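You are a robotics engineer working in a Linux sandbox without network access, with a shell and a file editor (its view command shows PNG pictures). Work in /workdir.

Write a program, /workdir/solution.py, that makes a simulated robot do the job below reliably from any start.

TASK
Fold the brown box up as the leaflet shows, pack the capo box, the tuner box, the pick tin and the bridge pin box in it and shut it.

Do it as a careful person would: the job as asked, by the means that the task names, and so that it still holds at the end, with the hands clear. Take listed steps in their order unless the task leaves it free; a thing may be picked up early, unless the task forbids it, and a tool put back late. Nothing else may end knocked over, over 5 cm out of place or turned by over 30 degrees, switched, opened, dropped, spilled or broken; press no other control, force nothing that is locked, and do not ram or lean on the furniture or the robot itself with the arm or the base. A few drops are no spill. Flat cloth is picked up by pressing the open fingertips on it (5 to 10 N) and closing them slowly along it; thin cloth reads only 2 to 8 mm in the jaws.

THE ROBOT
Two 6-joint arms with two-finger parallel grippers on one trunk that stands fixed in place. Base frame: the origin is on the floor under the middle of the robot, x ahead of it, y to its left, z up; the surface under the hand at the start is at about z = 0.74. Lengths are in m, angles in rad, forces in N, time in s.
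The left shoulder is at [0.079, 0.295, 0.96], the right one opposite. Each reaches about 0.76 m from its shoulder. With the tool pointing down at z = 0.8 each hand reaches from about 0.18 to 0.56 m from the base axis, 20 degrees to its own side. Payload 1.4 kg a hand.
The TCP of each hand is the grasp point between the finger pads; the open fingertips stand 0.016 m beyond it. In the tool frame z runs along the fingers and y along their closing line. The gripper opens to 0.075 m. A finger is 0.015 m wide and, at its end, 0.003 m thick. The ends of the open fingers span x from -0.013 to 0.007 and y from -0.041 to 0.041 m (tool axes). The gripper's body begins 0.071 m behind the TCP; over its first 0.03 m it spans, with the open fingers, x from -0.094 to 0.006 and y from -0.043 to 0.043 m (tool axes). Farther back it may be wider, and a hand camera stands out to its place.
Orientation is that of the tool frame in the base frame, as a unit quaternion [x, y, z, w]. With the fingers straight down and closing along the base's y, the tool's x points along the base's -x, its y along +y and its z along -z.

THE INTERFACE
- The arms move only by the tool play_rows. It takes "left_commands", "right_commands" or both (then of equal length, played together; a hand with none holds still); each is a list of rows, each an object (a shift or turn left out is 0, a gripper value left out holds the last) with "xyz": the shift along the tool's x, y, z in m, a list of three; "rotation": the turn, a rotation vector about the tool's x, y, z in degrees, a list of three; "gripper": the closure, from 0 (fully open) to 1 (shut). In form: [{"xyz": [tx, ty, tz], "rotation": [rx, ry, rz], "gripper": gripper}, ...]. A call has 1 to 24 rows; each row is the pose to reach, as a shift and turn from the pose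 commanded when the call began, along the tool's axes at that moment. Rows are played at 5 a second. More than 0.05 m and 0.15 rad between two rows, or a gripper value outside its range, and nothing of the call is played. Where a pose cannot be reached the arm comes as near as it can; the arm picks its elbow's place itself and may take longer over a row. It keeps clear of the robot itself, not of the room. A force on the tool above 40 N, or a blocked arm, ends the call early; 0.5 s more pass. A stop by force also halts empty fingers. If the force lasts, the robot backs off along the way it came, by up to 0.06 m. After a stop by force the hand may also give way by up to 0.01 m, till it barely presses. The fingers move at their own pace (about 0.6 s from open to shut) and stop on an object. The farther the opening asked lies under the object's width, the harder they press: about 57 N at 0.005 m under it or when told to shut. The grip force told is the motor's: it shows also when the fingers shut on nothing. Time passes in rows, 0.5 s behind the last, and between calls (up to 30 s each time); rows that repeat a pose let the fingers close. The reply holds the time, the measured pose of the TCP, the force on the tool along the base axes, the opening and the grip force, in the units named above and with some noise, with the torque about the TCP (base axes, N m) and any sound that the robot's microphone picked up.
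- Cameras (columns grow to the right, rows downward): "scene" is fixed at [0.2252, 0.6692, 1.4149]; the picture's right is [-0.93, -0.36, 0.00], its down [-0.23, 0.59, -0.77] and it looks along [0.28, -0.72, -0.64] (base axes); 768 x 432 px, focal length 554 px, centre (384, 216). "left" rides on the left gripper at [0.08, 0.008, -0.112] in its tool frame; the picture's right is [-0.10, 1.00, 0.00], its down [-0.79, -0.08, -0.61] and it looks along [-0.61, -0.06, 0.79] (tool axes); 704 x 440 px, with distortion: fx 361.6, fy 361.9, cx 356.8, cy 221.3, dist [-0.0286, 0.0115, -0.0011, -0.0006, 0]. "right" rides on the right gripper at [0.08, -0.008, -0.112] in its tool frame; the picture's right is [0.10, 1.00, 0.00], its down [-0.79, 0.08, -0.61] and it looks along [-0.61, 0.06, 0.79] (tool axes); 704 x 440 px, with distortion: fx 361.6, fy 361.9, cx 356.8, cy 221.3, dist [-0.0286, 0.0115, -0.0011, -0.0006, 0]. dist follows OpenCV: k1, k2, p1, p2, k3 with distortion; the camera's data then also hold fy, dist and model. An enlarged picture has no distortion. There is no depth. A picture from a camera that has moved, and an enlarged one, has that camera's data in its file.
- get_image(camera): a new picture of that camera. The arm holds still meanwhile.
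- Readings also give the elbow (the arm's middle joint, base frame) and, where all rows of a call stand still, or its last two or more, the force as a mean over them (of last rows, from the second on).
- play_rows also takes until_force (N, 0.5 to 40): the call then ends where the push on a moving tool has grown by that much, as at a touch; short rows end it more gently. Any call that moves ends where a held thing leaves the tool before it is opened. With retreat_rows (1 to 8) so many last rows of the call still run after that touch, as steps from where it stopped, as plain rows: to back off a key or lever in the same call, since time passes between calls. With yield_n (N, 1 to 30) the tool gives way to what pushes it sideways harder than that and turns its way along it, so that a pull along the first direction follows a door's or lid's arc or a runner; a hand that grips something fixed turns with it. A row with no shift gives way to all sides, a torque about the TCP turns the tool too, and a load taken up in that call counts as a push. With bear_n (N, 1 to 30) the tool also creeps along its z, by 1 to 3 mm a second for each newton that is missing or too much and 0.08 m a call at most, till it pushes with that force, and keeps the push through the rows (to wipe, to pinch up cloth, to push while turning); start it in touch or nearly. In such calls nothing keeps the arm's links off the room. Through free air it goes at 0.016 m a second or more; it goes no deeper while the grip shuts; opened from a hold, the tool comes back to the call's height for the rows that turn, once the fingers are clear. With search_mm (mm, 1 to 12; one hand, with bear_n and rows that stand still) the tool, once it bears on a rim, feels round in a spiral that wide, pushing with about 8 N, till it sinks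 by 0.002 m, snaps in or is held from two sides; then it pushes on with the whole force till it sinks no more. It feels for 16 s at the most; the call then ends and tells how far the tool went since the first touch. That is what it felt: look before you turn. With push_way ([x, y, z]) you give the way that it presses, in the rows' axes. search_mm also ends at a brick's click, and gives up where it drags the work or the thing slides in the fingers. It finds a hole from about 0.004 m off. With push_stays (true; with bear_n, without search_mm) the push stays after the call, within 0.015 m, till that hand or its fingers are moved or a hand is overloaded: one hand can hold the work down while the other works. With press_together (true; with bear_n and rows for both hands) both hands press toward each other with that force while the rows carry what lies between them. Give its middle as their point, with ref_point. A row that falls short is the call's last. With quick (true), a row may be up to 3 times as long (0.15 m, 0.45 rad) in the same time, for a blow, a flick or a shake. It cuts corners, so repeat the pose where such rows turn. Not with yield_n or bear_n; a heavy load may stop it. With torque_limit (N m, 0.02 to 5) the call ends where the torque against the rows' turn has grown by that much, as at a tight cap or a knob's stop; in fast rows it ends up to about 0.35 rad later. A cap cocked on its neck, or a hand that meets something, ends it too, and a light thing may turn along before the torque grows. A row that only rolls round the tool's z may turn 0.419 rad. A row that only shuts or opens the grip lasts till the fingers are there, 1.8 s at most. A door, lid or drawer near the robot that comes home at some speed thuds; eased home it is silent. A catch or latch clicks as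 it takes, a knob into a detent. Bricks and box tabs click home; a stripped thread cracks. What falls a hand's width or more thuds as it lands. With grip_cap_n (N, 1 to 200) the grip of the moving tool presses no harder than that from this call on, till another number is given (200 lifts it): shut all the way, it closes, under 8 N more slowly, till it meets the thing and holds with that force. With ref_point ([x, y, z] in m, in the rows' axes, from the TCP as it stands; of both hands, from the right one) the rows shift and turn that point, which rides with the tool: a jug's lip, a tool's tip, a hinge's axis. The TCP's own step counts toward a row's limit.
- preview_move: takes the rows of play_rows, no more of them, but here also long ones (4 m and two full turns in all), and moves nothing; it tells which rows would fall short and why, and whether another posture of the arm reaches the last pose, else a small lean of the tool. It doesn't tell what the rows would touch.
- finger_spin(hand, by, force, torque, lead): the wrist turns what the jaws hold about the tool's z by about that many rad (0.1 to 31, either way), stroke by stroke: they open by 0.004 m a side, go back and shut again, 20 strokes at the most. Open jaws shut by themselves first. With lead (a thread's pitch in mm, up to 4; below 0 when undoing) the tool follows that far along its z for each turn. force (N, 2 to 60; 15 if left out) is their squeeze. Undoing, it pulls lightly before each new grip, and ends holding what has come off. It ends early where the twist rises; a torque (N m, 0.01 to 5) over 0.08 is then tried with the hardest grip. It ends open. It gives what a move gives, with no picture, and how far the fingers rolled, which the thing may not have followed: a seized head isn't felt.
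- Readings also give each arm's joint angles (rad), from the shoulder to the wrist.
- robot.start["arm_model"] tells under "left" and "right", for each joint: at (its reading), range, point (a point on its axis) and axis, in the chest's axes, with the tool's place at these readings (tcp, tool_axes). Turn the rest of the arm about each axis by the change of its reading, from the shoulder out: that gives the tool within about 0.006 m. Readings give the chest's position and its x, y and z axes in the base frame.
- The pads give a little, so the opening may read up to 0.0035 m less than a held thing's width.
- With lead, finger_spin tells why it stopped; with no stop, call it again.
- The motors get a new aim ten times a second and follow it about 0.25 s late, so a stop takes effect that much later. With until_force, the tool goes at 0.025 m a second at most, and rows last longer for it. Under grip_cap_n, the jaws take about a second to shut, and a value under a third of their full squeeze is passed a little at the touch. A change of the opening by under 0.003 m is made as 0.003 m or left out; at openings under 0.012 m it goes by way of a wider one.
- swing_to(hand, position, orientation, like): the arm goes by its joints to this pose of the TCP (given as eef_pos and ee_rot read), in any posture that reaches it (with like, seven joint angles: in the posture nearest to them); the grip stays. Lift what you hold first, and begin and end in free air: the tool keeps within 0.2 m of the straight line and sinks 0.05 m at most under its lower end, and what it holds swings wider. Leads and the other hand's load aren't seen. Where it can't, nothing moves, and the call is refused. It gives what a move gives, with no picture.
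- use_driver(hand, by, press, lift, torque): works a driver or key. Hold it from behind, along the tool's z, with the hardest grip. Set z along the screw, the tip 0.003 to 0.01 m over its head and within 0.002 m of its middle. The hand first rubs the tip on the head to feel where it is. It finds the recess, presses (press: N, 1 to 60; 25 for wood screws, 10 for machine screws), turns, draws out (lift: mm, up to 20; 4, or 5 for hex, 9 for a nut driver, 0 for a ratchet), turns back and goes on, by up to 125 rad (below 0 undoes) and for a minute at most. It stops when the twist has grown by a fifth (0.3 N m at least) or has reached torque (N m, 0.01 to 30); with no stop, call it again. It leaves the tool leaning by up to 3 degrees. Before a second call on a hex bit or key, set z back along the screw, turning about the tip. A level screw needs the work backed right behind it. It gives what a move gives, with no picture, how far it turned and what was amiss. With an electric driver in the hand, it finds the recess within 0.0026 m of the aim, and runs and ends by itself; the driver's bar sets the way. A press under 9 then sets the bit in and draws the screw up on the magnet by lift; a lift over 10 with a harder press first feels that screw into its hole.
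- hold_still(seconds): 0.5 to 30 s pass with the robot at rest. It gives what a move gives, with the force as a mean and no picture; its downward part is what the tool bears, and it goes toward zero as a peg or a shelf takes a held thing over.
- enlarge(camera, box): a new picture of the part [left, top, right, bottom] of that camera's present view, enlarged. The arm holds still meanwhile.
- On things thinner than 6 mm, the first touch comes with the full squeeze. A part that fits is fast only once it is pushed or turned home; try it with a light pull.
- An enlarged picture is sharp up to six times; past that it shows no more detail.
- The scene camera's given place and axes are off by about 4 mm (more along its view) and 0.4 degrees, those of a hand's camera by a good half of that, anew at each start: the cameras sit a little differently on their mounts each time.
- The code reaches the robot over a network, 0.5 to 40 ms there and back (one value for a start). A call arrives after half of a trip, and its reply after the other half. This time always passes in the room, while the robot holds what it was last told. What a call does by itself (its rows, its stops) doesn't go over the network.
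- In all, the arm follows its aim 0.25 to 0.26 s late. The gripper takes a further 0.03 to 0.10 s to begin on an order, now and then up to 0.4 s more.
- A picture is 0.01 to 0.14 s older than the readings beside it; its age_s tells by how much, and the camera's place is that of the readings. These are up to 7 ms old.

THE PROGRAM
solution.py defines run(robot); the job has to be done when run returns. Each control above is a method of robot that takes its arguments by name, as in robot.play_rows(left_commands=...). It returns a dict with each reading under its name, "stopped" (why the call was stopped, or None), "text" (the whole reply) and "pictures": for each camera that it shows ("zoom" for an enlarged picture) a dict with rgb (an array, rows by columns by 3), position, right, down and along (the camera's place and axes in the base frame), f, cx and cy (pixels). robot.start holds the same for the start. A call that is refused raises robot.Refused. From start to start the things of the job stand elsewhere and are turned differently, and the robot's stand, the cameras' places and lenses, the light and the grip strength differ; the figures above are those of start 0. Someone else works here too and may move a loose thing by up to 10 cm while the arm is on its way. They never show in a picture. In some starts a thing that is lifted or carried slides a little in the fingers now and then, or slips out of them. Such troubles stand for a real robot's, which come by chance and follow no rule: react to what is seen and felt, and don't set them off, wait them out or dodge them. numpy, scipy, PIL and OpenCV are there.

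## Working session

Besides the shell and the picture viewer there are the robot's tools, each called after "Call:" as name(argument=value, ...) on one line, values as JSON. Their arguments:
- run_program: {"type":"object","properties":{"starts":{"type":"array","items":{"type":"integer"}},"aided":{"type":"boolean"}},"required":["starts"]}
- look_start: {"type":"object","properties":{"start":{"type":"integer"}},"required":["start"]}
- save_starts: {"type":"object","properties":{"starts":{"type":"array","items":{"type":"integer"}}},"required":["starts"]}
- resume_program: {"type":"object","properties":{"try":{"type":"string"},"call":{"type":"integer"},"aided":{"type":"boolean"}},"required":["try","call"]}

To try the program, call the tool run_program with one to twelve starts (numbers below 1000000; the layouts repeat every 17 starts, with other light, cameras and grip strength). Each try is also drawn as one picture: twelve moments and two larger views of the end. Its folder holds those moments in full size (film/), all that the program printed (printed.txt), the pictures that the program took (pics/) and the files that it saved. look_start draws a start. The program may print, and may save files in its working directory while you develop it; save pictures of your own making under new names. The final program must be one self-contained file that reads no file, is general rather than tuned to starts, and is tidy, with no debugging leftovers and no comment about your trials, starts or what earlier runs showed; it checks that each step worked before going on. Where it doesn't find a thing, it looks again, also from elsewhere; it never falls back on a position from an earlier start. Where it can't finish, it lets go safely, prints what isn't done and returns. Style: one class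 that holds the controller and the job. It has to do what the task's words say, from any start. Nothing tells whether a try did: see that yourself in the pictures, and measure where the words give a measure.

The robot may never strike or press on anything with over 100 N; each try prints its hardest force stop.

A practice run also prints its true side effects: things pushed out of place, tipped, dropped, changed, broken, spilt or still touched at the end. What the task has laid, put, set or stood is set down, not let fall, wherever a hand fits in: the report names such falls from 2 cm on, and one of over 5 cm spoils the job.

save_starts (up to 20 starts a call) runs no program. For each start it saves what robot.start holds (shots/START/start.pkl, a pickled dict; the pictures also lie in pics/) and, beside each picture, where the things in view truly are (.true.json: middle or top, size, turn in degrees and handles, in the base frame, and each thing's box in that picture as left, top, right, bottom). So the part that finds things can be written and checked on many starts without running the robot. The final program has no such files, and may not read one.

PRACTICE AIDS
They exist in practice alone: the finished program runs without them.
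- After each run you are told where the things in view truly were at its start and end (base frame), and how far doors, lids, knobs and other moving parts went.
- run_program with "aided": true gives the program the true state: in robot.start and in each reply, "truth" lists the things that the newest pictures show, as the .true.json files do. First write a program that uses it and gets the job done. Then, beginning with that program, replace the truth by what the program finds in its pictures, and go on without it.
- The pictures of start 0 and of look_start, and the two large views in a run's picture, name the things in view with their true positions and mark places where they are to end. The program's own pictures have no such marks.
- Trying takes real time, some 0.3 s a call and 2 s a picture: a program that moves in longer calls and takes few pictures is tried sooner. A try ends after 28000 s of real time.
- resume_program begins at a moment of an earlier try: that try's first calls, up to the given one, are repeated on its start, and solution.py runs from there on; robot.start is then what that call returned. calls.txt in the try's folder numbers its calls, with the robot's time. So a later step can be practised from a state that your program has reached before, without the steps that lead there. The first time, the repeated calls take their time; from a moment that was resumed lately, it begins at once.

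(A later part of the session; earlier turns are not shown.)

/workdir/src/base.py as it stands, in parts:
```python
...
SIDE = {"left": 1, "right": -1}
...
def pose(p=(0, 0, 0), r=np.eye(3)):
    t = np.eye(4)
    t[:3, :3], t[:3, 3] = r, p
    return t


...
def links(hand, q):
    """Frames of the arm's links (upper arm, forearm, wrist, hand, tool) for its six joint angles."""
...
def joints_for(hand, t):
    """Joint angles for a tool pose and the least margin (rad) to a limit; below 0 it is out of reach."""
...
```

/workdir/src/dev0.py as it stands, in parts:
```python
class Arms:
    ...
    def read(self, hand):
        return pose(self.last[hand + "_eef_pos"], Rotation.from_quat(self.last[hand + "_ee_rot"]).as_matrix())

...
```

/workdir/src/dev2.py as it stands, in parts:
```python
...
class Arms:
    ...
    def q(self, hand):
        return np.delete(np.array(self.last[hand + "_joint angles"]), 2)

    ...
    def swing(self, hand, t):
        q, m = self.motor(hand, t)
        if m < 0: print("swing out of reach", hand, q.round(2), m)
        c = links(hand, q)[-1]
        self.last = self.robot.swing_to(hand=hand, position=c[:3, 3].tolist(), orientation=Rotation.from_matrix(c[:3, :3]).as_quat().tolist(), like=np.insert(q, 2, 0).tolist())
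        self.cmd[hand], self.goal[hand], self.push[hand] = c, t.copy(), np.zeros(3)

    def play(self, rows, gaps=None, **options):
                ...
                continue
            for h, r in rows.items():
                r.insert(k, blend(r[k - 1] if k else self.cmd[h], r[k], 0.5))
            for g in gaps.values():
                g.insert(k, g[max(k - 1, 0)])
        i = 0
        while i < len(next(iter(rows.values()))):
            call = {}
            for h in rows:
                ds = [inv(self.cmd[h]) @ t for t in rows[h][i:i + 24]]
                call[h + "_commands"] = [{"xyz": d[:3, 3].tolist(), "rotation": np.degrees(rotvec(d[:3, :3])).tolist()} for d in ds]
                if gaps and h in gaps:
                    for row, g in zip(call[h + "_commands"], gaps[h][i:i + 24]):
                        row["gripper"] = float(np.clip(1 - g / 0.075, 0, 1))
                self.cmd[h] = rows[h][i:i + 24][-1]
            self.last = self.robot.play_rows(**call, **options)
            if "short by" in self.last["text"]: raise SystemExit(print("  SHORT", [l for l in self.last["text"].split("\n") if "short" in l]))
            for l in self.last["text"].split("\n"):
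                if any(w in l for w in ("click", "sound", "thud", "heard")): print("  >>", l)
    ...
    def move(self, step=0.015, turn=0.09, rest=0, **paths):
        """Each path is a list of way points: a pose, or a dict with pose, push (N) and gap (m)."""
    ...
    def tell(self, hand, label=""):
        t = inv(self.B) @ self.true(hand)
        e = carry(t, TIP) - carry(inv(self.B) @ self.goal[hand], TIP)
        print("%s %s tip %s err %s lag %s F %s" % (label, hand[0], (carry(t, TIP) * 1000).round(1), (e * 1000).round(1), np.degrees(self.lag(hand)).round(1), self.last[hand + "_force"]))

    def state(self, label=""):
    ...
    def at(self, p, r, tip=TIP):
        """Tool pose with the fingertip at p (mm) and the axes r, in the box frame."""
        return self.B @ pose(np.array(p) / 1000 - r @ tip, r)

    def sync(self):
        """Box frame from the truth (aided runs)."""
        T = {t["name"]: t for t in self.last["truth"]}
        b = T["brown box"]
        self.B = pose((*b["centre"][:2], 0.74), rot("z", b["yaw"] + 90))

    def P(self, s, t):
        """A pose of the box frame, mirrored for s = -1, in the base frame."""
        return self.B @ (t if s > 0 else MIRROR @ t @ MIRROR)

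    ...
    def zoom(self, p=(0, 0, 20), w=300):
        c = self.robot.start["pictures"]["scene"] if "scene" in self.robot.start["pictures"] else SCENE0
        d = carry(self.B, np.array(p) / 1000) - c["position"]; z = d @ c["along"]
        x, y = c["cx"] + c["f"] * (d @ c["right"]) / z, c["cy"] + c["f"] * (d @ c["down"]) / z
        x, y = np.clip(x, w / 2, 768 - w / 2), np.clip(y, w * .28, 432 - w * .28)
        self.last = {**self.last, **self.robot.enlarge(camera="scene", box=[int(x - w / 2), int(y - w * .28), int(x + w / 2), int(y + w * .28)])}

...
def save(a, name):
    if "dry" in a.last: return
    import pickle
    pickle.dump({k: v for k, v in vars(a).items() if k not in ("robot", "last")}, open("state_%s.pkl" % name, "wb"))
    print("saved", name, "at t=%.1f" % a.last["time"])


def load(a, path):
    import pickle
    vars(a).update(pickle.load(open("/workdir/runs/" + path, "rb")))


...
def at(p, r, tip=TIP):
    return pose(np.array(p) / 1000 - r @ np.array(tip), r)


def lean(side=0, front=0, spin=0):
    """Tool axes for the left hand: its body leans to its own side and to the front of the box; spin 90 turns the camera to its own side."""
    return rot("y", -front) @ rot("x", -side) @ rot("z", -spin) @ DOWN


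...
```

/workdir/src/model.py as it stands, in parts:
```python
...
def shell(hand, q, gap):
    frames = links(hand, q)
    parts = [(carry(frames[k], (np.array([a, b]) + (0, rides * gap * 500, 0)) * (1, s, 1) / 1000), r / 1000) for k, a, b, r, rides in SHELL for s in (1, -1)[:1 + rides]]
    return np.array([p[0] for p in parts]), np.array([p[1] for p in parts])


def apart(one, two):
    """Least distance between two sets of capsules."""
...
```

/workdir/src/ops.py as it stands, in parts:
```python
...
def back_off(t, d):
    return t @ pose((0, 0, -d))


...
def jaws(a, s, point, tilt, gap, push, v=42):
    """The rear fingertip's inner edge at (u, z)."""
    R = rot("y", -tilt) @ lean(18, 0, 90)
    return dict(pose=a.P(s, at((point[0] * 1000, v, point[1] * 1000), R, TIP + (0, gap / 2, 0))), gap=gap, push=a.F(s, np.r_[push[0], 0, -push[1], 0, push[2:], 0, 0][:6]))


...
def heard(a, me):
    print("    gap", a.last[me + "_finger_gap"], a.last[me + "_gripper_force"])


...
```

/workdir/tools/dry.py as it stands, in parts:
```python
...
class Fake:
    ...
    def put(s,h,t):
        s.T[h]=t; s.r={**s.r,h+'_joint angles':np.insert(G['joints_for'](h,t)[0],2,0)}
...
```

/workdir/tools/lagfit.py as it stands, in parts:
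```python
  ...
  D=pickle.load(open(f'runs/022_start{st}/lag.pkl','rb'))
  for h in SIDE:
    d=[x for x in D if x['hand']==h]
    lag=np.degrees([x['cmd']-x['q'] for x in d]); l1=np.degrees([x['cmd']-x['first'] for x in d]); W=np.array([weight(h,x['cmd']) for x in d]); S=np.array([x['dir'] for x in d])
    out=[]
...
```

View /workdir/tmp/leaf.png

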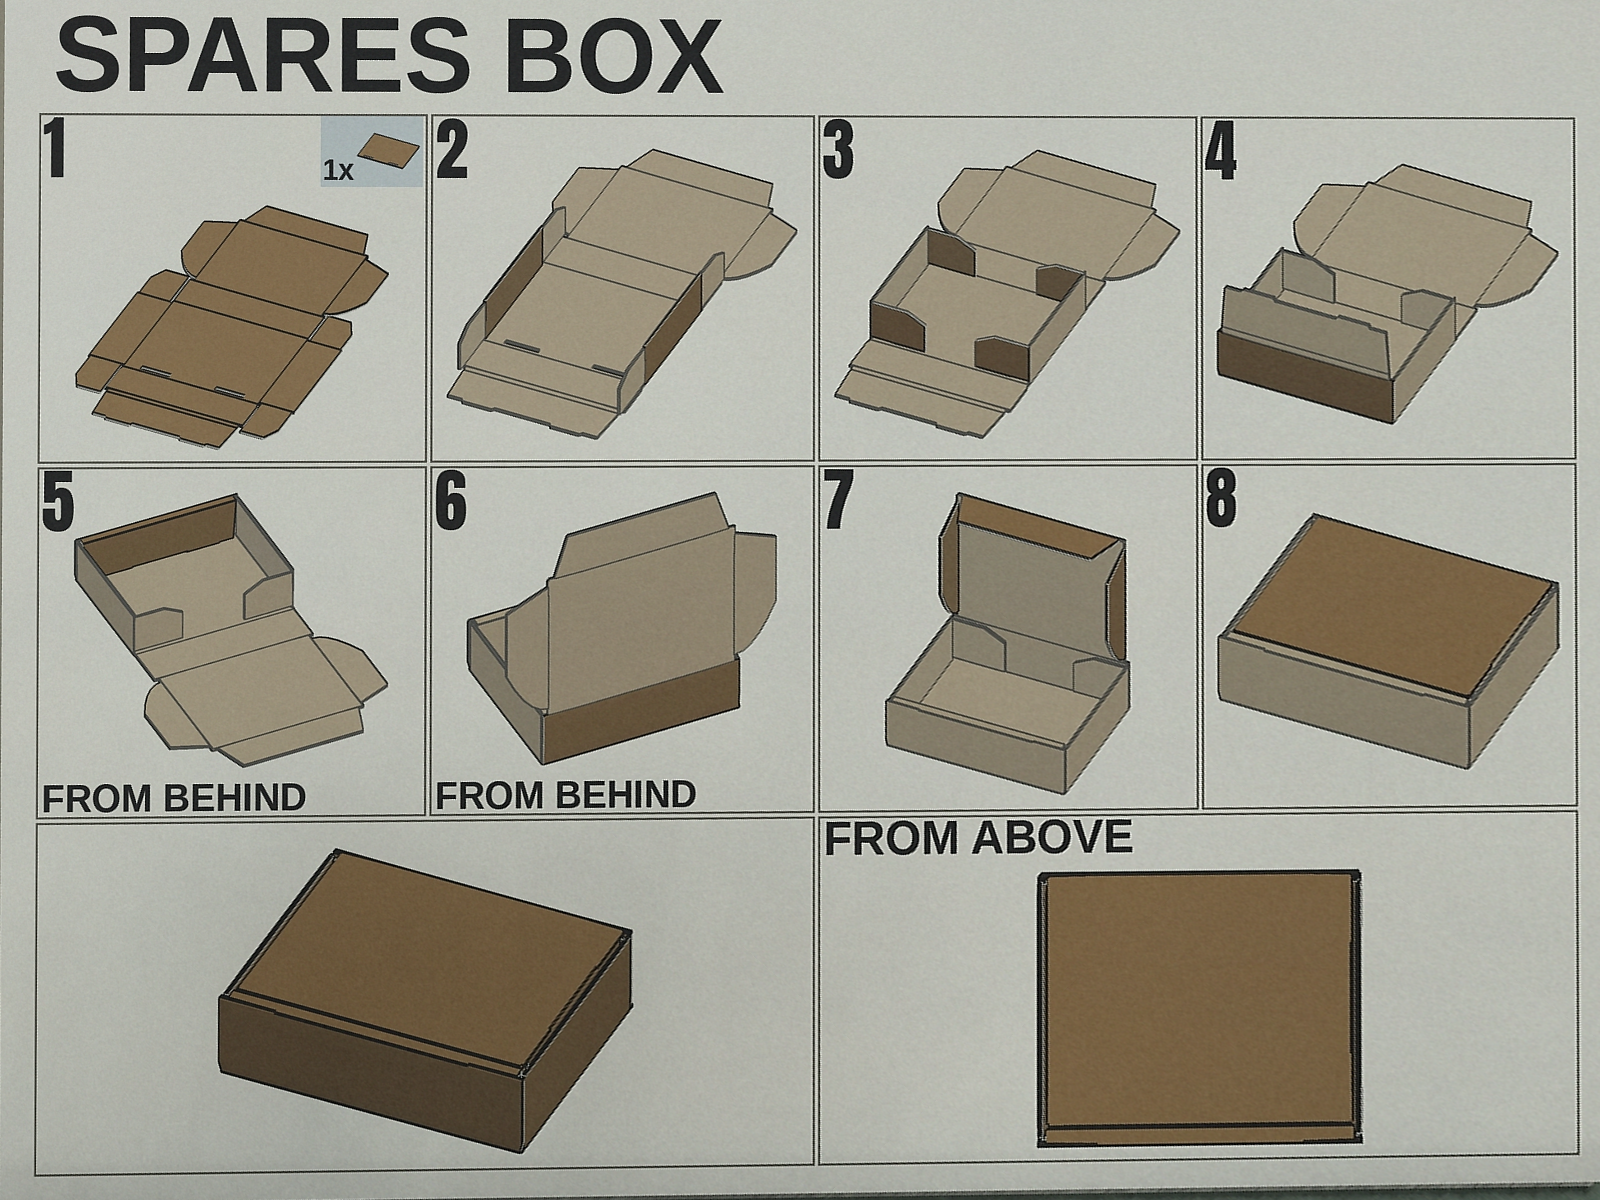

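View /workdir/start0/pics/000_scene.png

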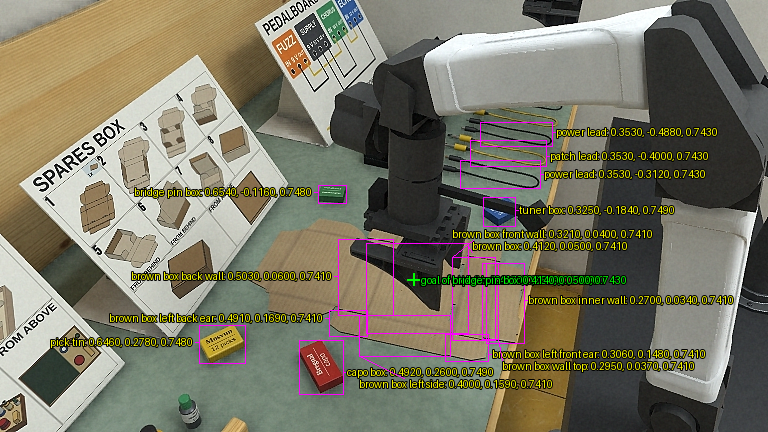

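```bash
cd /workdir; cat src/exp26.py src/exp25.py src/exp20.py; cat runs/046_start0/printed.txt | tail -40; tail -15 runs/046_start0/calls.txt; ls runs/046_start0 runs/046_start0/pics; cat shots/0/pics/000_scene.true.json | head -c 5000
```

```text
def run(robot):
    np.set_printoptions(suppress=True, linewidth=150)
    a = Arms(robot)
    load(a, "045_start0/state_b.pkl"); a.sync(); s = -1; me = "right"
    for f, t, i, tilt, loose, push in ((52, 1, 60, 25, 12, (1, 0)), (70, 2, 72, 25, 12, (2, 1)), (86, 4, 88, 22, 6, (1.5, 3)), (89, 8, 108, 20, 1, (1, 4)), (90, 12, 125, 18, 0, (2, 4)), (90, 25, 135, 12, -1, (3, 4, 0.05)), (90, 60, 118, 4, -2, (3, 3, 0.08))):
        a.move(**{me: [rolling(a, s, f, t, i, tilt, loose, push)]}, rest=1); a.state("roll %d %d" % (f, t + i)); heard(a, me)
    a.move(right=dict(gap=0), rest=2); a.state("squeezed"); heard(a, me); a.tell(me)
    a.zoom((-60, 0, 30), 170)
    save(a, "a")
    a.move(right=[dict(push=(0, 0, -10))], rest=1); a.state("pull 10")
    a.move(right=[dict(push=(0, 0, -20))], rest=1); a.state("pull 20")
    a.move(right=[dict(push=(0, 0, -28))], rest=1); a.state("pull 28"); a.tell(me)
    a.move(right=[dict(push=(0, 0, 0)), dict(gap=0.03)], rest=2); a.state("open")
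    a.zoom((-60, 0, 30), 170)

def run(robot):
    np.set_printoptions(suppress=True, linewidth=150)
    a = Arms(robot)
    load(a, "045_start0/state_a.pkl"); a.sync()
    crease_ends(a, 1)
    roll_over(a, -1); save(a, "d")

def run(robot):
    np.set_printoptions(suppress=True, linewidth=150)
    a = Arms(robot)
    a.sync()
    seesaw(a)
    if not angle(a, "right side") > 4: return
    side_up(a, 1, [(150, 16), (156, 22)], first=True)
    a.move(left=[a.P(1, at((0, 100, 90), lean(30, 10, 40)))], right=[dict(push=(0, 0, 0)), hold_floor(a, -1, 80, v=100)], step=0.025)
    a.sync()
    side_up(a, -1, [(150, 16), (156, 22), (162, 27), (168, 30)])
    save(a, "a")
roll 52 61 t=163 box [0.413, 0.043, 0.741] -82.0 tilt 0 bw=14 fw=51 iw=61 lbe=83 lfe=86 ls=88 rfe=88 rs=92 wt=1
    gap 0.0385 0.1 []
roll 70 74 t=164 box [0.413, 0.043, 0.741] -82.0 tilt 0 bw=14 fw=70 iw=70 lbe=83 lfe=88 ls=88 rfe=89 rs=92 wt=3
    gap 0.0413 0.1 []
roll 86 92 t=165 box [0.413, 0.043, 0.741] -82.0 tilt 0 bw=14 fw=83 iw=88 lbe=83 lfe=89 ls=88 rbe=88 rfe=89 rs=92 wt=6
    gap 0.0385 0.1 []
roll 89 116 t=166 box [0.413, 0.043, 0.741] -82.0 tilt 0 bw=14 fw=90 iw=106 lbe=83 lfe=90 ls=88 rbe=88 rfe=90 rs=92 wt=8
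    gap 0.0325 0.7 []
roll 90 137 t=168 box [0.413, 0.043, 0.741] -82.0 tilt 0 bw=14 fw=89 iw=130 lbe=83 lfe=90 ls=88 rbe=88 rfe=90 rs=92 wt=9
    gap 0.0239 2.0 []
  stopped: stopped in row 3 (right hand): the held thing left the tool; the comma
roll 90 160 t=170 box [0.414, 0.043, 0.742] -82.0 tilt 0 bw=14 fw=90 iw=133 lbe=83 lfe=90 ls=89 rbe=88 rfe=90 rs=92 wt=26
    gap 0.0148 13.3 []
roll 90 178 t=172 box [0.414, 0.043, 0.742] -82.0 tilt 0 bw=14 fw=91 iw=128 lbe=83 lfe=90 ls=90 rbe=88 rfe=90 rs=92 wt=43
    gap 0.0104 30.8 []
squeezed t=173 box [0.414, 0.043, 0.742] -82.0 tilt 0 bw=14 fw=91 iw=127 lbe=83 lfe=90 ls=90 rbe=88 rfe=90 rs=92 wt=48
    gap 0.0094 56.7 []
 r tip [-62.9 -41.1  26.1] err [1.8 0.9 6.5] lag [-0.3  1.9  0.5 -3.8  1.3 -0.9] F [-1.6, -0.4, 7.1]
saved a at t=173.1
pull 10 t=175 box [0.414, 0.043, 0.742] -82.0 tilt 0 bw=14 fw=91 iw=125 lbe=83 lfe=90 ls=90 rbe=88 rfe=90 rs=92 wt=50
pull 20 t=176 box [0.414, 0.043, 0.742] -82.0 tilt 0 bw=14 fw=91 iw=125 lbe=83 lfe=90 ls=89 rbe=88 rfe=90 rs=92 wt=51
pull 28 t=178 box [0.414, 0.043, 0.742] -82.0 tilt 0 bw=14 fw=91 iw=124 lbe=83 lfe=90 ls=89 rbe=88 rfe=90 rs=92 wt=52
 r tip [-69.7 -46.7  17.3] err [-5.1 -4.7 -2.3] lag [ 0.1  7.5  4.8  4.4  1.6 -0. ] F [2.3, 1.3, 26.2]
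open t=183 box [0.414, 0.043, 0.742] -82.0 tilt 0 bw=14 fw=85 iw=104 lbe=83 lfe=89 ls=89 rbe=88 rfe=90 rs=92 wt=37
65 162.6 s play_rows
66 163.8 s play_rows
67 165.4 s play_rows
68 166.3 s play_rows
69 167.8 s play_rows
70 169.6 s play_rows
71 170.3 s play_rows
72 171.9 s play_rows
73 173.1 s play_rows
74 173.1 s enlarge
75 174.6 s play_rows
76 176.4 s play_rows
77 177.9 s play_rows
78 182.8 s play_rows
79 182.8 s enlarge
runs/046_start0:
calls.txt
film
film.png
pics
printed.txt
solution.py
state_a.pkl

runs/046_start0/pics:
101_zoom.json
101_zoom.png
107_zoom.json
107_zoom.png
{"time_s": 0.0, "things": [{"name": "brown box", "centre": [0.412, 0.05, 0.741], "size": [0.173, 0.138, 0.003], "yaw": -84.0, "tilt": 0, "foot_top_z": [0.74, 0.743], "box": [366, 243, 468, 333]}, {"name": "capo box", "centre": [0.492, 0.26, 0.749], "size": [0.072, 0.036, 0.018], "yaw": -39.0, "tilt": 0, "foot_top_z": [0.74, 0.758], "box": [299, 340, 343, 394]}, {"name": "brown box inside", "top": [0.414, 0.05, 0.743], "size": [0.146, 0.101], "yaw": -84.0}, {"name": "tuner box", "centre": [0.325, -0.184, 0.749], "size": [0.062, 0.04, 0.018], "yaw": -121.0, "tilt": 0, "foot_top_z": [0.74, 0.758], "box": [483, 197, 515, 226]}, {"name": "pick tin", "centre": [0.646, 0.278, 0.748], "size": [0.055, 0.04, 0.016], "yaw": -124.0, "tilt": 0, "foot_top_z": [0.74, 0.756], "box": [199, 325, 245, 363]}, {"name": "bridge pin box", "centre": [0.654, -0.116, 0.748], "size": [0.05, 0.036, 0.016], "yaw": 15.0, "tilt": 0, "foot_top_z": [0.74, 0.756], "box": [318, 185, 346, 203]}, {"name": "brown box left front ear", "centre": [0.306, 0.148, 0.741], "handles": [[0.285, 0.136, 0.741]], "moves": "turns", "axis": [-0.11, 0.99, 0.0], "pivot": [0.335, 0.152, 0.741], "now": -0.0, "shut_open": [90.0, 0.0], "box": [445, 334,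 488, 361]}, {"name": "brown box left side", "centre": [0.4, 0.159, 0.741], "moves": "turns", "axis": [0.99, 0.11, 0.0], "pivot": [0.403, 0.136, 0.741], "now": 0.0, "shut_open": [90.0, 0.0], "box": [359, 315, 450, 356]}, {"name": "brown box left back ear", "centre": [0.491, 0.169, 0.741], "handles": [[0.511, 0.162, 0.741]], "moves": "turns", "axis": [0.11, -0.99, 0.0], "pivot": [0.465, 0.167, 0.741], "now": 0.0, "shut_open": [90.0, 0.0], "box": [329, 310, 367, 336]}, {"name": "brown box front wall", "centre": [0.321, 0.04, 0.741], "moves": "turns", "axis": [-0.11, 0.99, 0.0], "pivot": [0.344, 0.042, 0.741], "now": -0.0, "shut_open": [90.0, 0.0], "box": [452, 257, 495, 340]}, {"name": "patch lead", "centre": [0.353, -0.4, 0.743], "corners": [[0.283, -0.383, 0.742], [0.283, -0.417, 0.742], [0.439, -0.421, 0.747], [0.439, -0.379, 0.747]], "top_z": 0.747, "box": [470, 140, 546, 166]}, {"name": "power lead", "centre": [0.353, -0.488, 0.743], "corners": [[0.283, -0.471, 0.742], [0.283, -0.505, 0.742], [0.439, -0.509, 0.746], [0.439, -0.467, 0.746]], "top_z": 0.746, "box": [480, 122, 552, 146]}, {"name": "brown box wall top", "centre": [0.295, 0.037, 0.741], "moves": "turns", "axis": [-0.11, 0.99, 0.0], "pivot": [0.299, 0.037, 0.741], "now": -0.0, "shut_open": [90.0, 0.0], "box": [482, 263, 498, 339]}, {"name": "brown box inner wall", "centre": [0.27, 0.034, 0.741], "handles": [[0.256, 0.033, 0.741]], "moves": "turns", "axis": [-0.11, 0.99, 0.0], "pivot": [0.292, 0.037, 0.741], "now": 0.0, "shut_open": [90.0, 0.0], "box": [486, 263, 524, 343]}, {"name": "power lead", "centre": [0.353, -0.312, 0.743], "corners": [[0.283, -0.295, 0.742], [0.283, -0.329, 0.742], [0.439, -0.333, 0.746], [0.439, -0.291, 0.746]], "top_z": 0.746, "box": [460, 160, 540, 188]}, {"name": "brown box back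 wall", "centre": [0.503, 0.06, 0.741], "moves": "turns", "axis": [0.11, -0.99, 0.0], "pivot": [0.481, 0.058, 0.741], "now": -0.0, "shut_open": [90.0, 0.0], "box": [338, 239, 393, 315]}]}
```

```bash
cd /workdir; cat tools/mk.sh; cat tools/dryall.py; cat > src/exp27.py <<'EOF'

def run(robot):
    np.set_printoptions(suppress=True, linewidth=150)
    a = Arms(robot)
    load(a, "046_start0/state_a.pkl"); a.sync(); s = -1; me = "right"; other = "left"
    a.move(right=[dict(push=(0, 0, -5))], left=[dict(push=(0, 0, 0)), dict(gap=0.03)], rest=1); a.state("released")
    R = lean(20, 5, 30)
    top = lambda z, F=0: dict(pose=a.P(1, at((-63, 40, z), R)), gap=0, push=(0, 0, -F))
    a.move(left=[back_off(a.goal["left"], 0.05), top(75), top(56)], step=0.02, turn=0.14); a.state("over"); a.tell(other)
    a.move(left=[top(52, 4)], rest=1); a.state("touch"); a.tell(other)
    a.move(right=[dict(gap=0.0115, push=(0, 0, -2))], left=[top(50, 8)], rest=2); a.state("loose"); heard(a, me); a.tell(other)
    for F in (14, 20, 27):
        a.move(left=[top(48, F)], rest=2); a.state("press %d" % F); heard(a, me); a.tell(other)
    a.move(right=[dict(gap=0.008)], rest=2); a.state("pinch"); heard(a, me)
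    a.move(right=[dict(gap=0.03, push=(0, 0, 0))], rest=2); a.state("open")
    a.move(left=[top(48, 0), top(90)], right=[{}, pose((0, 0, 0.06)) @ a.goal[me]], rest=1); a.state("off")
    save(a, "a")
    a.zoom((-60, 0, 30), 170)
EOF
sh tools/mk.sh base.py model.py dev2.py ops.py exp27.py; python tools/dryall.py 0
```

```text
#!/bin/bash
cd /workdir/src; cat "$@" > ../solution.py; python3 -m py_compile ../solution.py && echo built
# dryall.py [layouts...]: clearance (mm) and reach margin per stage over the layouts
import sys, pickle, io, contextlib, numpy as np
from multiprocessing import Pool
src=open('/workdir/tools/dry.py').read()
src=src[:src.index('box=[float')]
L=[(.412,.05,6),(.463,.014,-9),(.346,.003,7),(.424,.08,10),(.331,.044,-7),(.425,.002,1),(.39,-.003,-8),(.432,.007,14),(.301,.048,-10),(.429,-.022,19),(.343,-.073,16),(.366,-.052,10),(.356,-.105,-14),(.42,-.018,-3),(.381,-.081,-5),(.355,-.131,13),(.365,-.007,-20)]
def one(i):
    N={}; exec(src,N); G=N['G']; A=G['Arms']; out=[]
    def state(a,label=''):
        if a.log: out.append((label,min(l[0] for l in a.log)*1000,min(l[1] for l in a.log),a.last['time'],min(l[2] for l in a.log)*1000))
        a.log=[]
    A.state=state; A.tell=lambda *a,**k:None; G['angle']=lambda a,n:G.get('DRY',{}).get(n,77.0)
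    def load(a,p):
        for h,s in G['SIDE'].items():
            a.cmd[h]=a.goal[h]=G['pose']((0.25,0.35*s,0.95),G['DOWN']); a.robot.put(h,a.cmd[h])
        a.last=a.robot.r; a.sync()
    G['load']=load
    with contextlib.redirect_stdout(io.StringIO()): G['run'](N['Fake'](L[i]))
    return out
ids=[int(x) for x in sys.argv[1:]] or [0,1,3,8,9,10,12,15,16]
R=Pool(2).map(one,ids)
print(' '*14,' '.join('%4d'%i for i in ids),'|',' '.join('%4d'%i for i in ids))
for k in range(len(R[0])):
    print('%-14s'%R[0][k][0][:14],' '.join('%4.0f'%r[k][1] for r in R),'|',' '.join('%4.0f'%(r[k][2]*100) for r in R),'|',' '.join('%4.0f'%r[k][4] for r in R),' t=%.0f'%R[0][k][3])
built
                  0 |    0
released        520 |   33 |   76  t=2
over            351 |   13 |   48  t=6
touch           352 |   92 |   45  t=8
loose           362 |   33 |   39  t=9
press 14        380 |   92 |   32  t=10
press 20        380 |   92 |   29  t=12
press 27        380 |   92 |   19  t=14
pinch           380 |   33 |   82  t=15
open            374 |   33 |   73  t=16
off             374 |    9 |   27  t=20
```

Call:
resume_program(try="046_start0", call=73, aided=true)

```text
start 0: the program ran to its end; ended at 178 s after 2 calls; force stops 0; side effects: spares box front is still touched; spares box inner is still touched; picture: runs/048_start0/film.png
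truly, at the start (base frame, m): brown box middle [0.412, 0.05, 0.741], turned -84.0 degrees; capo box middle [0.492, 0.26, 0.749], turned -39.0 degrees; brown box inside top [0.414, 0.05, 0.743], turned -84.0 degrees; tuner box middle [0.325, -0.184, 0.749], turned -121.0 degrees; pick tin middle [0.646, 0.278, 0.748], turned -124.0 degrees; bridge pin box middle [0.654, -0.116, 0.748], turned 15.0 degrees; brown box left front ear middle [0.306, 0.148, 0.741], turned to -0.0 degrees (shut 90.0, open 0.0); brown box left side middle [0.4, 0.159, 0.741], turned to 0.0 degrees (shut 90.0, open 0.0); brown box left back ear middle [0.491, 0.169, 0.741], turned to 0.0 degrees (shut 90.0, open 0.0); brown box front wall middle [0.321, 0.04, 0.741], turned to -0.0 degrees (shut 90.0, open 0.0); patch lead middle [0.353, -0.4, 0.743]; power lead middle [0.353, -0.488, 0.743]; brown box wall top middle [0.295, 0.037, 0.741], turned to -0.0 degrees (shut 90.0, open 0.0); brown box inner wall middle [0.27, 0.034, 0.741], turned to 0.0 degrees (shut 90.0, open 0.0); power lead middle [0.353, -0.312, 0.743]; brown box back wall middle [0.503, 0.06, 0.741], turned to -0.0 degrees (shut 90.0, open 0.0)
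truly, at the end (base frame, m): brown box middle [0.416, 0.042, 0.747], turned -83.0 degrees; capo box middle [0.492, 0.26, 0.749], turned -39.0 degrees; brown box inside top [0.418, 0.043, 0.748], turned -83.0 degrees; tuner box middle [0.325, -0.184, 0.749], turned -121.0 degrees; pick tin middle [0.646, 0.278, 0.748], turned -124.0 degrees; bridge pin box middle [0.654, -0.116, 0.748], turned 15.0 degrees; brown box right front ear middle [0.356, -0.023, 0.763], turned to 90.0 degrees (shut 90.0, open 0.0); brown box wall top middle [0.348, 0.034, 0.788], turned to 56.2 degrees (shut 90.0, open 0.0); brown box inner wall middle [0.352, 0.034, 0.768], turned to 122.8 degrees (shut 90.0, open 0.0); brown box front wall middle [0.346, 0.034, 0.764], turned to 90.7 degrees (shut 90.0, open 0.0); brown box right side middle [0.425, -0.043, 0.769], turned to 92.0 degrees (shut 90.0, open 0.0); brown box left side middle [0.404, 0.128, 0.769], turned to 89.5 degrees (shut 90.0, open 0.0); brown box left back ear middle [0.475, 0.111, 0.774], turned to 83.2 degrees (shut 90.0, open 0.0); brown box right back ear middle [0.488, -0.01, 0.773], turned to 88.0 degrees (shut 90.0, open 0.0); brown box back wall middle [0.506, 0.053, 0.759], turned to 13.8 degrees (shut 90.0, open 0.0); brown box lid middle [0.588, 0.063, 0.785], turned to -0.6 degrees (shut 90.0, open 0.0)
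truly, parts that move: brown box left front ear turns from 90 (shut) to 0 (open) degrees: -0 at the start, -0 to -0 on the way, -0 at the end; brown box left side turns from 90 (shut) to 0 (open) degrees: 0 at the start, 0 to 89.5 on the way, 89.5 at the end; brown box left back ear turns from 90 (shut) to 0 (open) degrees: 0 at the start, 0 to 83.2 on the way, 83.2 at the end; brown box front wall turns from 90 (shut) to 0 (open) degrees: -0 at the start, -0 to 90.7 on the way, 90.7 at the end; brown box wall top turns from 90 (shut) to 0 (open) degrees: -0 at the start, -0 to 56.2 on the way, 56.2 at the end; brown box inner wall turns from 90 (shut) to 0 (open) degrees: 0 at the start, 0 to 133.2 on the way, 122.8 at the end; brown box back wall turns from 90 (shut) to 0 (open) degrees: -0 at the start, -0 to 14.1 on the way, 13.8 at the end; brown box left lid wing turns from 90 (shut) to 0 (open) degrees: 0.8 at the start, 0.8 to 0.8 on the way, 0.8 at the end
released t=176 box [0.416, 0.042, 0.746] -83.0 tilt 4 bw=14 fw=91 iw=123 lbe=83 ls=90 rbe=88 rs=92 wt=56
  !! arms close 1 at row 9 of 9
  SHORT ['left hand out of reach, approached as far as the arm can: row 9 (row 9: the arm would meet the other arm; short by 0.016 m and 0.105 rad)']
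```

```bash
cd /workdir; python - <<'EOF'
s=open('tools/dryall.py').read()
s=s.replace("""        for h,s in G['SIDE'].items():
            a.cmd[h]=a.goal[h]=G['pose']((0.25,0.35*s,0.95),G['DOWN']); a.robot.put(h,a.cmd[h])
        a.last=a.robot.r; a.sync()
""","""        S=pickle.load(open('/workdir/runs/'+p,'rb')); a.sync()
        for h,s in G['SIDE'].items():
            a.cmd[h]=a.goal[h]=a.B@G['inv'](S['B'])@S['goal'][h]; a.robot.put(h,a.cmd[h]); a.gap[h]=S['gap'][h]
        a.last=a.robot.r
""")
open('tools/dryall.py','w').write(s)
EOF
sed -i 's/R = lean(20, 5, 30)/R = lean(28, 5, 70)/; s/(-63, 40, z)/(-63, 50, z)/' src/exp27.py
sh tools/mk.sh base.py model.py dev2.py ops.py exp27.py; python tools/dryall.py 0 1 10 16
```

```text
built
                  0    1   10   16 |    0    1   10   16
released         32   28   20   28 |   69   33   66   62 |  119  162   31   35  t=2
over            -19  -19  -19  -19 |   76   35   69   64 |   70  161   -2   92  t=5
touch           -19  -19  -19  -19 |   85   67   96   94 |   82  188   -9  111  t=6
loose           -21  -21  -21  -21 |   69   62   66   93 |   79  169  -13   41  t=7
press 14        -20  -20  -20  -20 |   84   67   95   95 |   62  167  -28   95  t=9
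press 20        -20  -20  -20  -20 |   84   67   95   95 |   54  161  -35   91  t=10
press 27        -20  -20  -20  -20 |   84   67   95   95 |   38  146  -41   80  t=12
pinch           -22  -22  -22  -22 |   69   62   66   93 |  131  168   60   39  t=13
open            -16  -16  -16  -16 |   69   62   66   93 |  133  173   66   45  t=14
off             -16  -16  -16  -16 |   62   55   66   89 |   48  155  -40   35  t=19
```

```bash
cd /workdir; cat tools/lib.py; cat > tmp/k2.py <<'EOF'
exec(open('/workdir/tools/lib.py').read())
exec(open('/workdir/src/ops.py').read())
import pickle
S=pickle.load(open('/workdir/runs/046_start0/state_a.pkl','rb'))
B=S['B']; r=shell('right',joints_for('right',S['goal']['right'])[0],0.01)
for v in (20,40,55):
  for side in (15,25,35):
    print(v,side,end=': ')
    for spin in (-60,-30,0,30,60,90):
        t=B@at((-63,v,48),lean(side,5,spin)); q,m=joints_for('left',t)
        print('%4.0f/%.2f'%(1000*apart(r,shell('left',q,0)),m),end=' ')
    print()
EOF
python tmp/k2.py
```

```text
import numpy as np
for f in ('base','model','dev2'): exec(open('/workdir/src/%s.py'%f).read())
np.set_printoptions(precision=2,suppress=True,linewidth=170)
20 15:  -14/0.35  -15/0.86  -19/0.83  -30/0.78  -42/0.78  -48/0.83 
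20 25:   -2/0.40   -4/0.89   -7/0.96  -15/0.93  -25/0.94  -32/0.93 
20 35:   11/0.43    8/0.79    6/0.86   -4/0.88  -15/0.85  -15/0.78 
40 15:    5/0.40    3/0.91    0/0.89  -17/0.84  -36/0.85  -42/0.91 
40 25:   18/0.45   15/0.84   13/0.92    0/0.95  -13/0.93  -16/0.87 
40 35:   30/0.49   28/0.76   26/0.82   11/0.83  -13/0.80  -16/0.73 
55 15:   20/0.44   17/0.92   14/0.93   -4/0.89  -26/0.90  -33/0.96 
55 25:   33/0.50   30/0.81   26/0.88   10/0.91  -12/0.89  -16/0.83 
55 35:   44/0.54   42/0.73   39/0.79   24/0.80   -5/0.77  -10/0.70 
```

```bash
cd /workdir; sed -i 's/R = lean(28, 5, 70)/R = lean(22, 3, 0)/' src/exp27.py
sh tools/mk.sh base.py model.py dev2.py ops.py exp27.py; python tools/dryall.py 0
```

```text
built
                  0 |    0
released         32 |   69 |  119  t=2
over             17 |   76 |   49  t=4
touch            20 |   96 |   45  t=5
loose            20 |   69 |   45  t=6
press 14         20 |   96 |   34  t=8
press 20         20 |   96 |   31  t=9
press 27         20 |   96 |   22  t=11
pinch            20 |   69 |  131  t=12
open             15 |   69 |  133  t=13
off              10 |   62 |   30  t=18
```

Call:
resume_program(try="046_start0", call=73, aided=true)

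```text
start 0: the program ran to its end; ended at 195 s after 11 calls; force stops 0; side effects: spares box front is still touched; spares box inner is still touched; picture: runs/049_start0/film.png
truly, at the start (base frame, m): brown box middle [0.412, 0.05, 0.741], turned -84.0 degrees; capo box middle [0.492, 0.26, 0.749], turned -39.0 degrees; brown box inside top [0.414, 0.05, 0.743], turned -84.0 degrees; tuner box middle [0.325, -0.184, 0.749], turned -121.0 degrees; pick tin middle [0.646, 0.278, 0.748], turned -124.0 degrees; bridge pin box middle [0.654, -0.116, 0.748], turned 15.0 degrees; brown box left front ear middle [0.306, 0.148, 0.741], turned to -0.0 degrees (shut 90.0, open 0.0); brown box left side middle [0.4, 0.159, 0.741], turned to 0.0 degrees (shut 90.0, open 0.0); brown box left back ear middle [0.491, 0.169, 0.741], turned to 0.0 degrees (shut 90.0, open 0.0); brown box front wall middle [0.321, 0.04, 0.741], turned to -0.0 degrees (shut 90.0, open 0.0); patch lead middle [0.353, -0.4, 0.743]; power lead middle [0.353, -0.488, 0.743]; brown box wall top middle [0.295, 0.037, 0.741], turned to -0.0 degrees (shut 90.0, open 0.0); brown box inner wall middle [0.27, 0.034, 0.741], turned to 0.0 degrees (shut 90.0, open 0.0); power lead middle [0.353, -0.312, 0.743]; brown box back wall middle [0.503, 0.06, 0.741], turned to -0.0 degrees (shut 90.0, open 0.0)
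truly, at the end (base frame, m): brown box middle [0.39, 0.047, 0.773], turned -78.0 degrees; capo box middle [0.492, 0.26, 0.749], turned -39.0 degrees; brown box inside top [0.392, 0.048, 0.774], turned -78.0 degrees; tuner box middle [0.325, -0.184, 0.749], turned -121.0 degrees; pick tin middle [0.646, 0.278, 0.748], turned -124.0 degrees; bridge pin box middle [0.654, -0.116, 0.748], turned 15.0 degrees; brown box right front ear middle [0.347, -0.019, 0.816], turned to 89.5 degrees (shut 90.0, open 0.0); brown box inner wall middle [0.352, 0.041, 0.822], turned to 101.5 degrees (shut 90.0, open 0.0); brown box wall top middle [0.34, 0.039, 0.84], turned to 39.2 degrees (shut 90.0, open 0.0); brown box front wall middle [0.332, 0.036, 0.817], turned to 86.3 degrees (shut 90.0, open 0.0); brown box left front ear middle [0.324, 0.095, 0.814], turned to 89.2 degrees (shut 90.0, open 0.0); brown box right side middle [0.415, -0.034, 0.797], turned to 91.9 degrees (shut 90.0, open 0.0); brown box left side middle [0.379, 0.135, 0.791], turned to 87.4 degrees (shut 90.0, open 0.0); brown box right back ear middle [0.471, 0.003, 0.774], turned to 87.8 degrees (shut 90.0, open 0.0); brown box left back ear middle [0.449, 0.123, 0.771], turned to 82.9 degrees (shut 90.0, open 0.0); brown box back wall middle [0.477, 0.065, 0.75], turned to 16.6 degrees (shut 90.0, open 0.0)
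truly, parts that move: brown box left front ear turns from 90 (shut) to 0 (open) degrees: -0 at the start, -0 to 89.2 on the way, 89.2 at the end; brown box left side turns from 90 (shut) to 0 (open) degrees: 0 at the start, 0 to 89.5 on the way, 87.4 at the end; brown box left back ear turns from 90 (shut) to 0 (open) degrees: 0 at the start, 0 to 83.2 on the way, 82.9 at the end; brown box front wall turns from 90 (shut) to 0 (open) degrees: -0 at the start, -0 to 90.7 on the way, 86.3 at the end; brown box wall top turns from 90 (shut) to 0 (open) degrees: -0 at the start, -0 to 57.3 on the way, 39.2 at the end; brown box inner wall turns from 90 (shut) to 0 (open) degrees: 0 at the start, 0 to 126.7 on the way, 101.5 at the end; brown box back wall turns from 90 (shut) to 0 (open) degrees: -0 at the start, -0 to 16.6 on the way, 16.6 at the end; brown box right front ear turns from 90 (shut) to 0 (open) degrees: 90.1 at the start, 89.5 to 90.1 on the way, 89.5 at the end
released t=176 box [0.416, 0.042, 0.746] -83.0 tilt 4 bw=14 fw=91 iw=123 lbe=83 ls=90 rbe=88 rfe=90 rs=92 wt=56
over t=178 box [0.416, 0.042, 0.747] -83.0 tilt 4 bw=14 fw=91 iw=123 lbe=83 ls=90 rbe=88 rfe=90 rs=92 wt=56
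 l tip [-42.1  35.7  80. ] err [ 20.9 -14.3  24. ] lag [-0.3  4.6  0.7  2.6 -1.4 -1.4] F [0.7, -0.5, 0.3]
touch t=179 box [0.416, 0.042, 0.747] -83.0 tilt 4 bw=14 fw=91 iw=123 lbe=83 ls=90 rbe=88 rfe=90 rs=92 wt=56
 l tip [-45.4  37.3  67.3] err [ 17.6 -12.7  15.3] lag [-0.3  3.7  1.   3.7  0.6 -2.3] F [1.2, 0.1, 1.5]
loose t=181 box [0.414, 0.042, 0.742] -82.0 tilt 1 bw=12 fw=91 iw=124 l=-2 lbe=83 ls=89 rbe=88 rfe=90 rs=92 wt=49
    gap 0.0107 12.1
 l tip [-47.6  44.4  56.3] err [15.4 -5.6  6.3] lag [-0.4  3.8  1.1  4.1  0.5 -2.3] F [-0.3, -0.1, 0.7]
press 14 t=183 box [0.414, 0.043, 0.742] -82.0 tilt 0 bw=12 fw=91 iw=124 lbe=83 ls=89 rbe=88 rfe=90 rs=92 wt=49
    gap 0.0112 10.0
 l tip [-54.7  58.1  38.9] err [ 8.3  8.1 -9.1] lag [-0.4  3.7  1.5  4.2  0.7 -2.2] F [0.3, -0.3, 1.4]
press 20 t=185 box [0.413, 0.043, 0.742] -81.0 tilt 0 bw=13 fw=91 iw=124 lbe=83 ls=89 rbe=88 rfe=90 rs=92 wt=50
    gap 0.0109 9.0
 l tip [-57.   69.8  31.9] err [  6.   19.8 -16.1] lag [-0.4  3.8  1.7  4.5  0.6 -2.4] F [-0.7, 0.5, 1.7]
press 27 t=188 box [0.409, 0.047, 0.742] -80.0 tilt 0 bw=12 fw=91 iw=122 lbe=83 ls=88 rbe=88 rfe=90 rs=92 wt=54
    gap 0.0101 11.9
 l tip [-60.   77.6  21.5] err [  3.   27.6 -26.5] lag [-0.4  4.1  2.5  5.8  2.1 -2.6] F [0.6, -1.6, 4.4]
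pinch t=189 box [0.41, 0.048, 0.745] -80.0 tilt 3 bw=12 fw=91 iw=122 lbe=83 ls=88 rbe=88 rfe=90 rs=92 wt=57
    gap 0.0086 24.4
open t=190 box [0.398, 0.051, 0.742] -78.0 tilt 0 bw=12 fw=88 iw=110 lbe=83 ls=87 rbe=88 rfe=90 rs=92 wt=42
off t=194 box [0.39, 0.047, 0.773] -78.0 tilt 19 bw=17 fw=86 iw=102 lbe=83 ls=87 rbe=88 rfe=90 rs=92 wt=39
saved a at t=194.5
```

```bash
cd /workdir; python - <<'EOF'
s=open('src/dev2.py').read()
s=s.replace("""                for h in rows:
                    self.cmd[h] = links(h, self.q(h))[-1]
                if "left the""","""                for h in SIDE:
                    self.cmd[h] = links(h, self.q(h))[-1]
                if "left the""")
open('src/dev2.py','w').write(s)
s=open('src/exp27.py').read()
s=s.replace("""    a.move(right=[dict(push=(0, 0, -5))], left""","""    a.cmd["left"] = links("left", a.q("left"))[-1]
    a.move(right=[dict(push=(0, 0, -5))], left""")
s=s.replace("""    a.move(left=[back_off(a.goal["left"], 0.05), top(75), top(56)], step=0.02, turn=0.14)""","""    a.move(left=[back_off(a.goal["left"], 0.05), top(80)], step=0.02, turn=0.14); a.tell(other)
    a.swing(other, top(80)["pose"])
    a.move(left=[top(56)], step=0.02, turn=0.14)""")
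s=s.replace("""a.move(left=[top(48, 0), top(90)], right=[{}, pose((0, 0, 0.06)) @ a.goal[me]], rest=1)""","""a.move(left=[top(48, 0), top(90)], rest=1)""")
open('src/exp27.py','w').write(s)
EOF
sh tools/mk.sh base.py model.py dev2.py ops.py exp27.py
```

```text
built
```

Call:
resume_program(try="046_start0", call=73, aided=true)

```text
start 0: the program ran to its end; ended at 193 s after 13 calls; force stops 0; side effects: spares box inner is still touched; picture: runs/050_start0/film.png
truly, at the start (base frame, m): brown box middle [0.412, 0.05, 0.741], turned -84.0 degrees; capo box middle [0.492, 0.26, 0.749], turned -39.0 degrees; brown box inside top [0.414, 0.05, 0.743], turned -84.0 degrees; tuner box middle [0.325, -0.184, 0.749], turned -121.0 degrees; pick tin middle [0.646, 0.278, 0.748], turned -124.0 degrees; bridge pin box middle [0.654, -0.116, 0.748], turned 15.0 degrees; brown box left front ear middle [0.306, 0.148, 0.741], turned to -0.0 degrees (shut 90.0, open 0.0); brown box left side middle [0.4, 0.159, 0.741], turned to 0.0 degrees (shut 90.0, open 0.0); brown box left back ear middle [0.491, 0.169, 0.741], turned to 0.0 degrees (shut 90.0, open 0.0); brown box front wall middle [0.321, 0.04, 0.741], turned to -0.0 degrees (shut 90.0, open 0.0); patch lead middle [0.353, -0.4, 0.743]; power lead middle [0.353, -0.488, 0.743]; brown box wall top middle [0.295, 0.037, 0.741], turned to -0.0 degrees (shut 90.0, open 0.0); brown box inner wall middle [0.27, 0.034, 0.741], turned to 0.0 degrees (shut 90.0, open 0.0); power lead middle [0.353, -0.312, 0.743]; brown box back wall middle [0.503, 0.06, 0.741], turned to -0.0 degrees (shut 90.0, open 0.0)
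truly, at the end (base frame, m): brown box middle [0.414, 0.044, 0.741], turned -82.0 degrees; capo box middle [0.492, 0.26, 0.749], turned -39.0 degrees; brown box inside top [0.415, 0.044, 0.743], turned -82.0 degrees; tuner box middle [0.325, -0.184, 0.749], turned -121.0 degrees; pick tin middle [0.646, 0.278, 0.748], turned -124.0 degrees; bridge pin box middle [0.654, -0.116, 0.748], turned 15.0 degrees; brown box right front ear middle [0.357, -0.022, 0.763], turned to 89.6 degrees (shut 90.0, open 0.0); brown box inner wall middle [0.359, 0.036, 0.77], turned to 97.8 degrees (shut 90.0, open 0.0); brown box front wall middle [0.345, 0.034, 0.764], turned to 88.2 degrees (shut 90.0, open 0.0); brown box wall top middle [0.347, 0.034, 0.788], turned to 59.7 degrees (shut 90.0, open 0.0); brown box right side middle [0.426, -0.041, 0.764], turned to 91.9 degrees (shut 90.0, open 0.0); brown box left front ear middle [0.34, 0.093, 0.765], turned to 89.4 degrees (shut 90.0, open 0.0); brown box left side middle [0.401, 0.13, 0.764], turned to 87.6 degrees (shut 90.0, open 0.0); brown box right back ear middle [0.488, -0.007, 0.763], turned to 88.0 degrees (shut 90.0, open 0.0); brown box left back ear middle [0.473, 0.115, 0.765], turned to 83.2 degrees (shut 90.0, open 0.0); brown box back wall middle [0.504, 0.056, 0.747], turned to 13.2 degrees (shut 90.0, open 0.0)
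truly, parts that move: brown box left front ear turns from 90 (shut) to 0 (open) degrees: -0 at the start, -0 to 89.4 on the way, 89.4 at the end; brown box left side turns from 90 (shut) to 0 (open) degrees: 0 at the start, 0 to 89.5 on the way, 87.6 at the end; brown box left back ear turns from 90 (shut) to 0 (open) degrees: 0 at the start, 0 to 83.2 on the way, 83.2 at the end; brown box front wall turns from 90 (shut) to 0 (open) degrees: -0 at the start, -0 to 90.7 on the way, 88.2 at the end; brown box wall top turns from 90 (shut) to 0 (open) degrees: -0 at the start, -0 to 71 on the way, 59.7 at the end; brown box inner wall turns from 90 (shut) to 0 (open) degrees: 0 at the start, 0 to 126.7 on the way, 97.8 at the end; brown box back wall turns from 90 (shut) to 0 (open) degrees: -0 at the start, -0 to 14.1 on the way, 13.2 at the end; brown box right front ear turns from 90 (shut) to 0 (open) degrees: 90.1 at the start, 89.6 to 90.1 on the way, 89.6 at the end
released t=176 box [0.414, 0.043, 0.746] -82.0 tilt 4 bw=13 fw=91 iw=123 lbe=83 ls=90 rbe=88 rfe=90 rs=92 wt=56
 l tip [-63.6  55.3  73.2] err [-0.6  5.3 -6.8] lag [-0.2 -1.9  0.7 -1.3 -2.2  1.3] F [2.9, -1.8, -1.7]
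over t=180 box [0.414, 0.043, 0.746] -82.0 tilt 4 bw=13 fw=91 iw=123 lbe=83 ls=90 rbe=88 rfe=90 rs=92 wt=56
 l tip [-66.9  51.8  54.4] err [-3.9  1.8 -1.6] lag [-0.1  0.7  0.6 -1.5 -0.5  0.3] F [0.2, -0.1, 1.1]
touch t=181 box [0.414, 0.043, 0.746] -82.0 tilt 4 bw=13 fw=91 iw=123 lbe=83 ls=90 rbe=88 rfe=90 rs=92 wt=56
 l tip [-65.6  52.2  51.3] err [-2.6  2.2 -0.7] lag [-0.   1.6  0.7 -0.2  1.2 -0.3] F [-1.1, 0.1, 4.0]
loose t=182 box [0.415, 0.044, 0.741] -82.0 tilt 0 bw=13 fw=90 iw=120 lbe=83 ls=89 rbe=88 rfe=90 rs=92 wt=53
    gap 0.0117 1.9
 l tip [-62.4  52.2  50.3] err [0.6 2.2 0.3] lag [ 0.1  2.6  0.8  0.7  2.7 -0.7] F [-0.7, 1.1, 10.2]
press 14 t=184 box [0.415, 0.044, 0.741] -82.0 tilt 0 bw=13 fw=90 iw=118 lbe=83 ls=89 rbe=88 rfe=90 rs=92 wt=55
    gap 0.0117 1.9
 l tip [-62.7  52.9  48.9] err [0.3 2.9 0.9] lag [ 0.1  4.1  2.1  1.4  5.2 -1.3] F [-0.8, 1.2, 16.5]
press 20 t=185 box [0.415, 0.044, 0.742] -82.0 tilt 0 bw=13 fw=90 iw=108 lbe=83 ls=88 rbe=88 rfe=90 rs=92 wt=67
    gap 0.0117 2.1
 l tip [-62.9  53.2  47.5] err [ 0.1  3.2 -0.5] lag [ 0.1  4.9  3.   3.   7.8 -1.9] F [-0.4, 0.1, 19.2]
press 27 t=187 box [0.415, 0.044, 0.741] -82.0 tilt 0 bw=13 fw=90 iw=104 lbe=83 ls=88 rbe=88 rfe=90 rs=92 wt=71
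    gap 0.0117 1.2
 l tip [-65.5  55.7  44. ] err [-2.5  5.7 -4. ] lag [ 0.1  5.9  4.   4.  10.6 -2.6] F [0.1, 0.3, 26.1]
pinch t=188 box [0.415, 0.044, 0.742] -82.0 tilt 0 bw=13 fw=89 iw=104 lbe=83 ls=88 rbe=88 rfe=90 rs=92 wt=71
    gap 0.0107 31.1
open t=189 box [0.415, 0.044, 0.741] -82.0 tilt 0 bw=13 fw=89 iw=104 lbe=83 ls=88 rbe=88 rfe=90 rs=92 wt=71
off t=193 box [0.414, 0.044, 0.741] -82.0 tilt 0 bw=13 fw=88 iw=98 lbe=83 ls=88 rbe=88 rfe=90 rs=92 wt=60
saved a at t=193.2
```

```bash
cd /workdir; cat runs/050_start0/calls.txt | tail -14; cat > src/exp28.py <<'EOF'

def run(robot):
    np.set_printoptions(suppress=True, linewidth=150)
    a = Arms(robot)
    load(a, "050_start0/state_a.pkl"); a.sync(); s = -1; me = "right"; other = "left"
    R = lean(20, 3, 0)
    top = lambda z, F=0: dict(pose=a.P(1, at((-62, 50, z), R)), gap=0, push=(0, 0, -F))
    a.move(right=[jaws(a, s, (-0.050, 0.02), 0, 0.026, (0, 0))], left=[top(60)], rest=1); a.state("ready"); a.tell(me)
    a.move(right=[jaws(a, s, (-0.059, 0.018), -5, 0.0135, (0, 0))], rest=2); a.state("loose"); heard(a, me); a.tell(me)
    a.move(left=[top(50, 5)], rest=1); a.state("touch")
    for F in (14, 22, 28, 33):
        a.move(left=[top(48, F)], rest=1); a.state("press %d" % F); heard(a, me); a.tell(other)
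    for g in (0.01, 0.007):
        a.move(right=[dict(gap=g)], rest=2); a.state("pinch"); heard(a, me)
    a.move(right=[dict(gap=0.04, push=(0, 0, 0))], rest=2); a.state("open")
    a.move(left=[top(48, 0), top(90)], rest=1); a.state("off")
    save(a, "a")
EOF
sh tools/mk.sh base.py model.py dev2.py ops.py exp28.py; python tools/dryall.py 0
```

```text
73 173.1 s play_rows
74 175.8 s play_rows
75 177.9 s play_rows
76 178.7 s swing_to
77 179.6 s play_rows
78 180.7 s play_rows
79 182.0 s play_rows
80 183.6 s play_rows
81 185.1 s play_rows
82 186.8 s play_rows
83 188.0 s play_rows
84 189.1 s play_rows
85 193.2 s play_rows
86 193.2 s enlarge
built
                  0 |    0
ready            18 |   61 |   53  t=1
loose            19 |   53 |  149  t=2
touch            14 |   93 |   46  t=4
press 14         13 |   94 |   36  t=5
press 22         13 |   94 |   31  t=7
press 28         13 |   94 |   24  t=8
press 33         13 |   94 |   17  t=9
pinch            14 |   53 |  148  t=10
pinch            14 |   53 |  149  t=12
open             12 |   53 |  145  t=13
off              12 |   88 |   24  t=18
```

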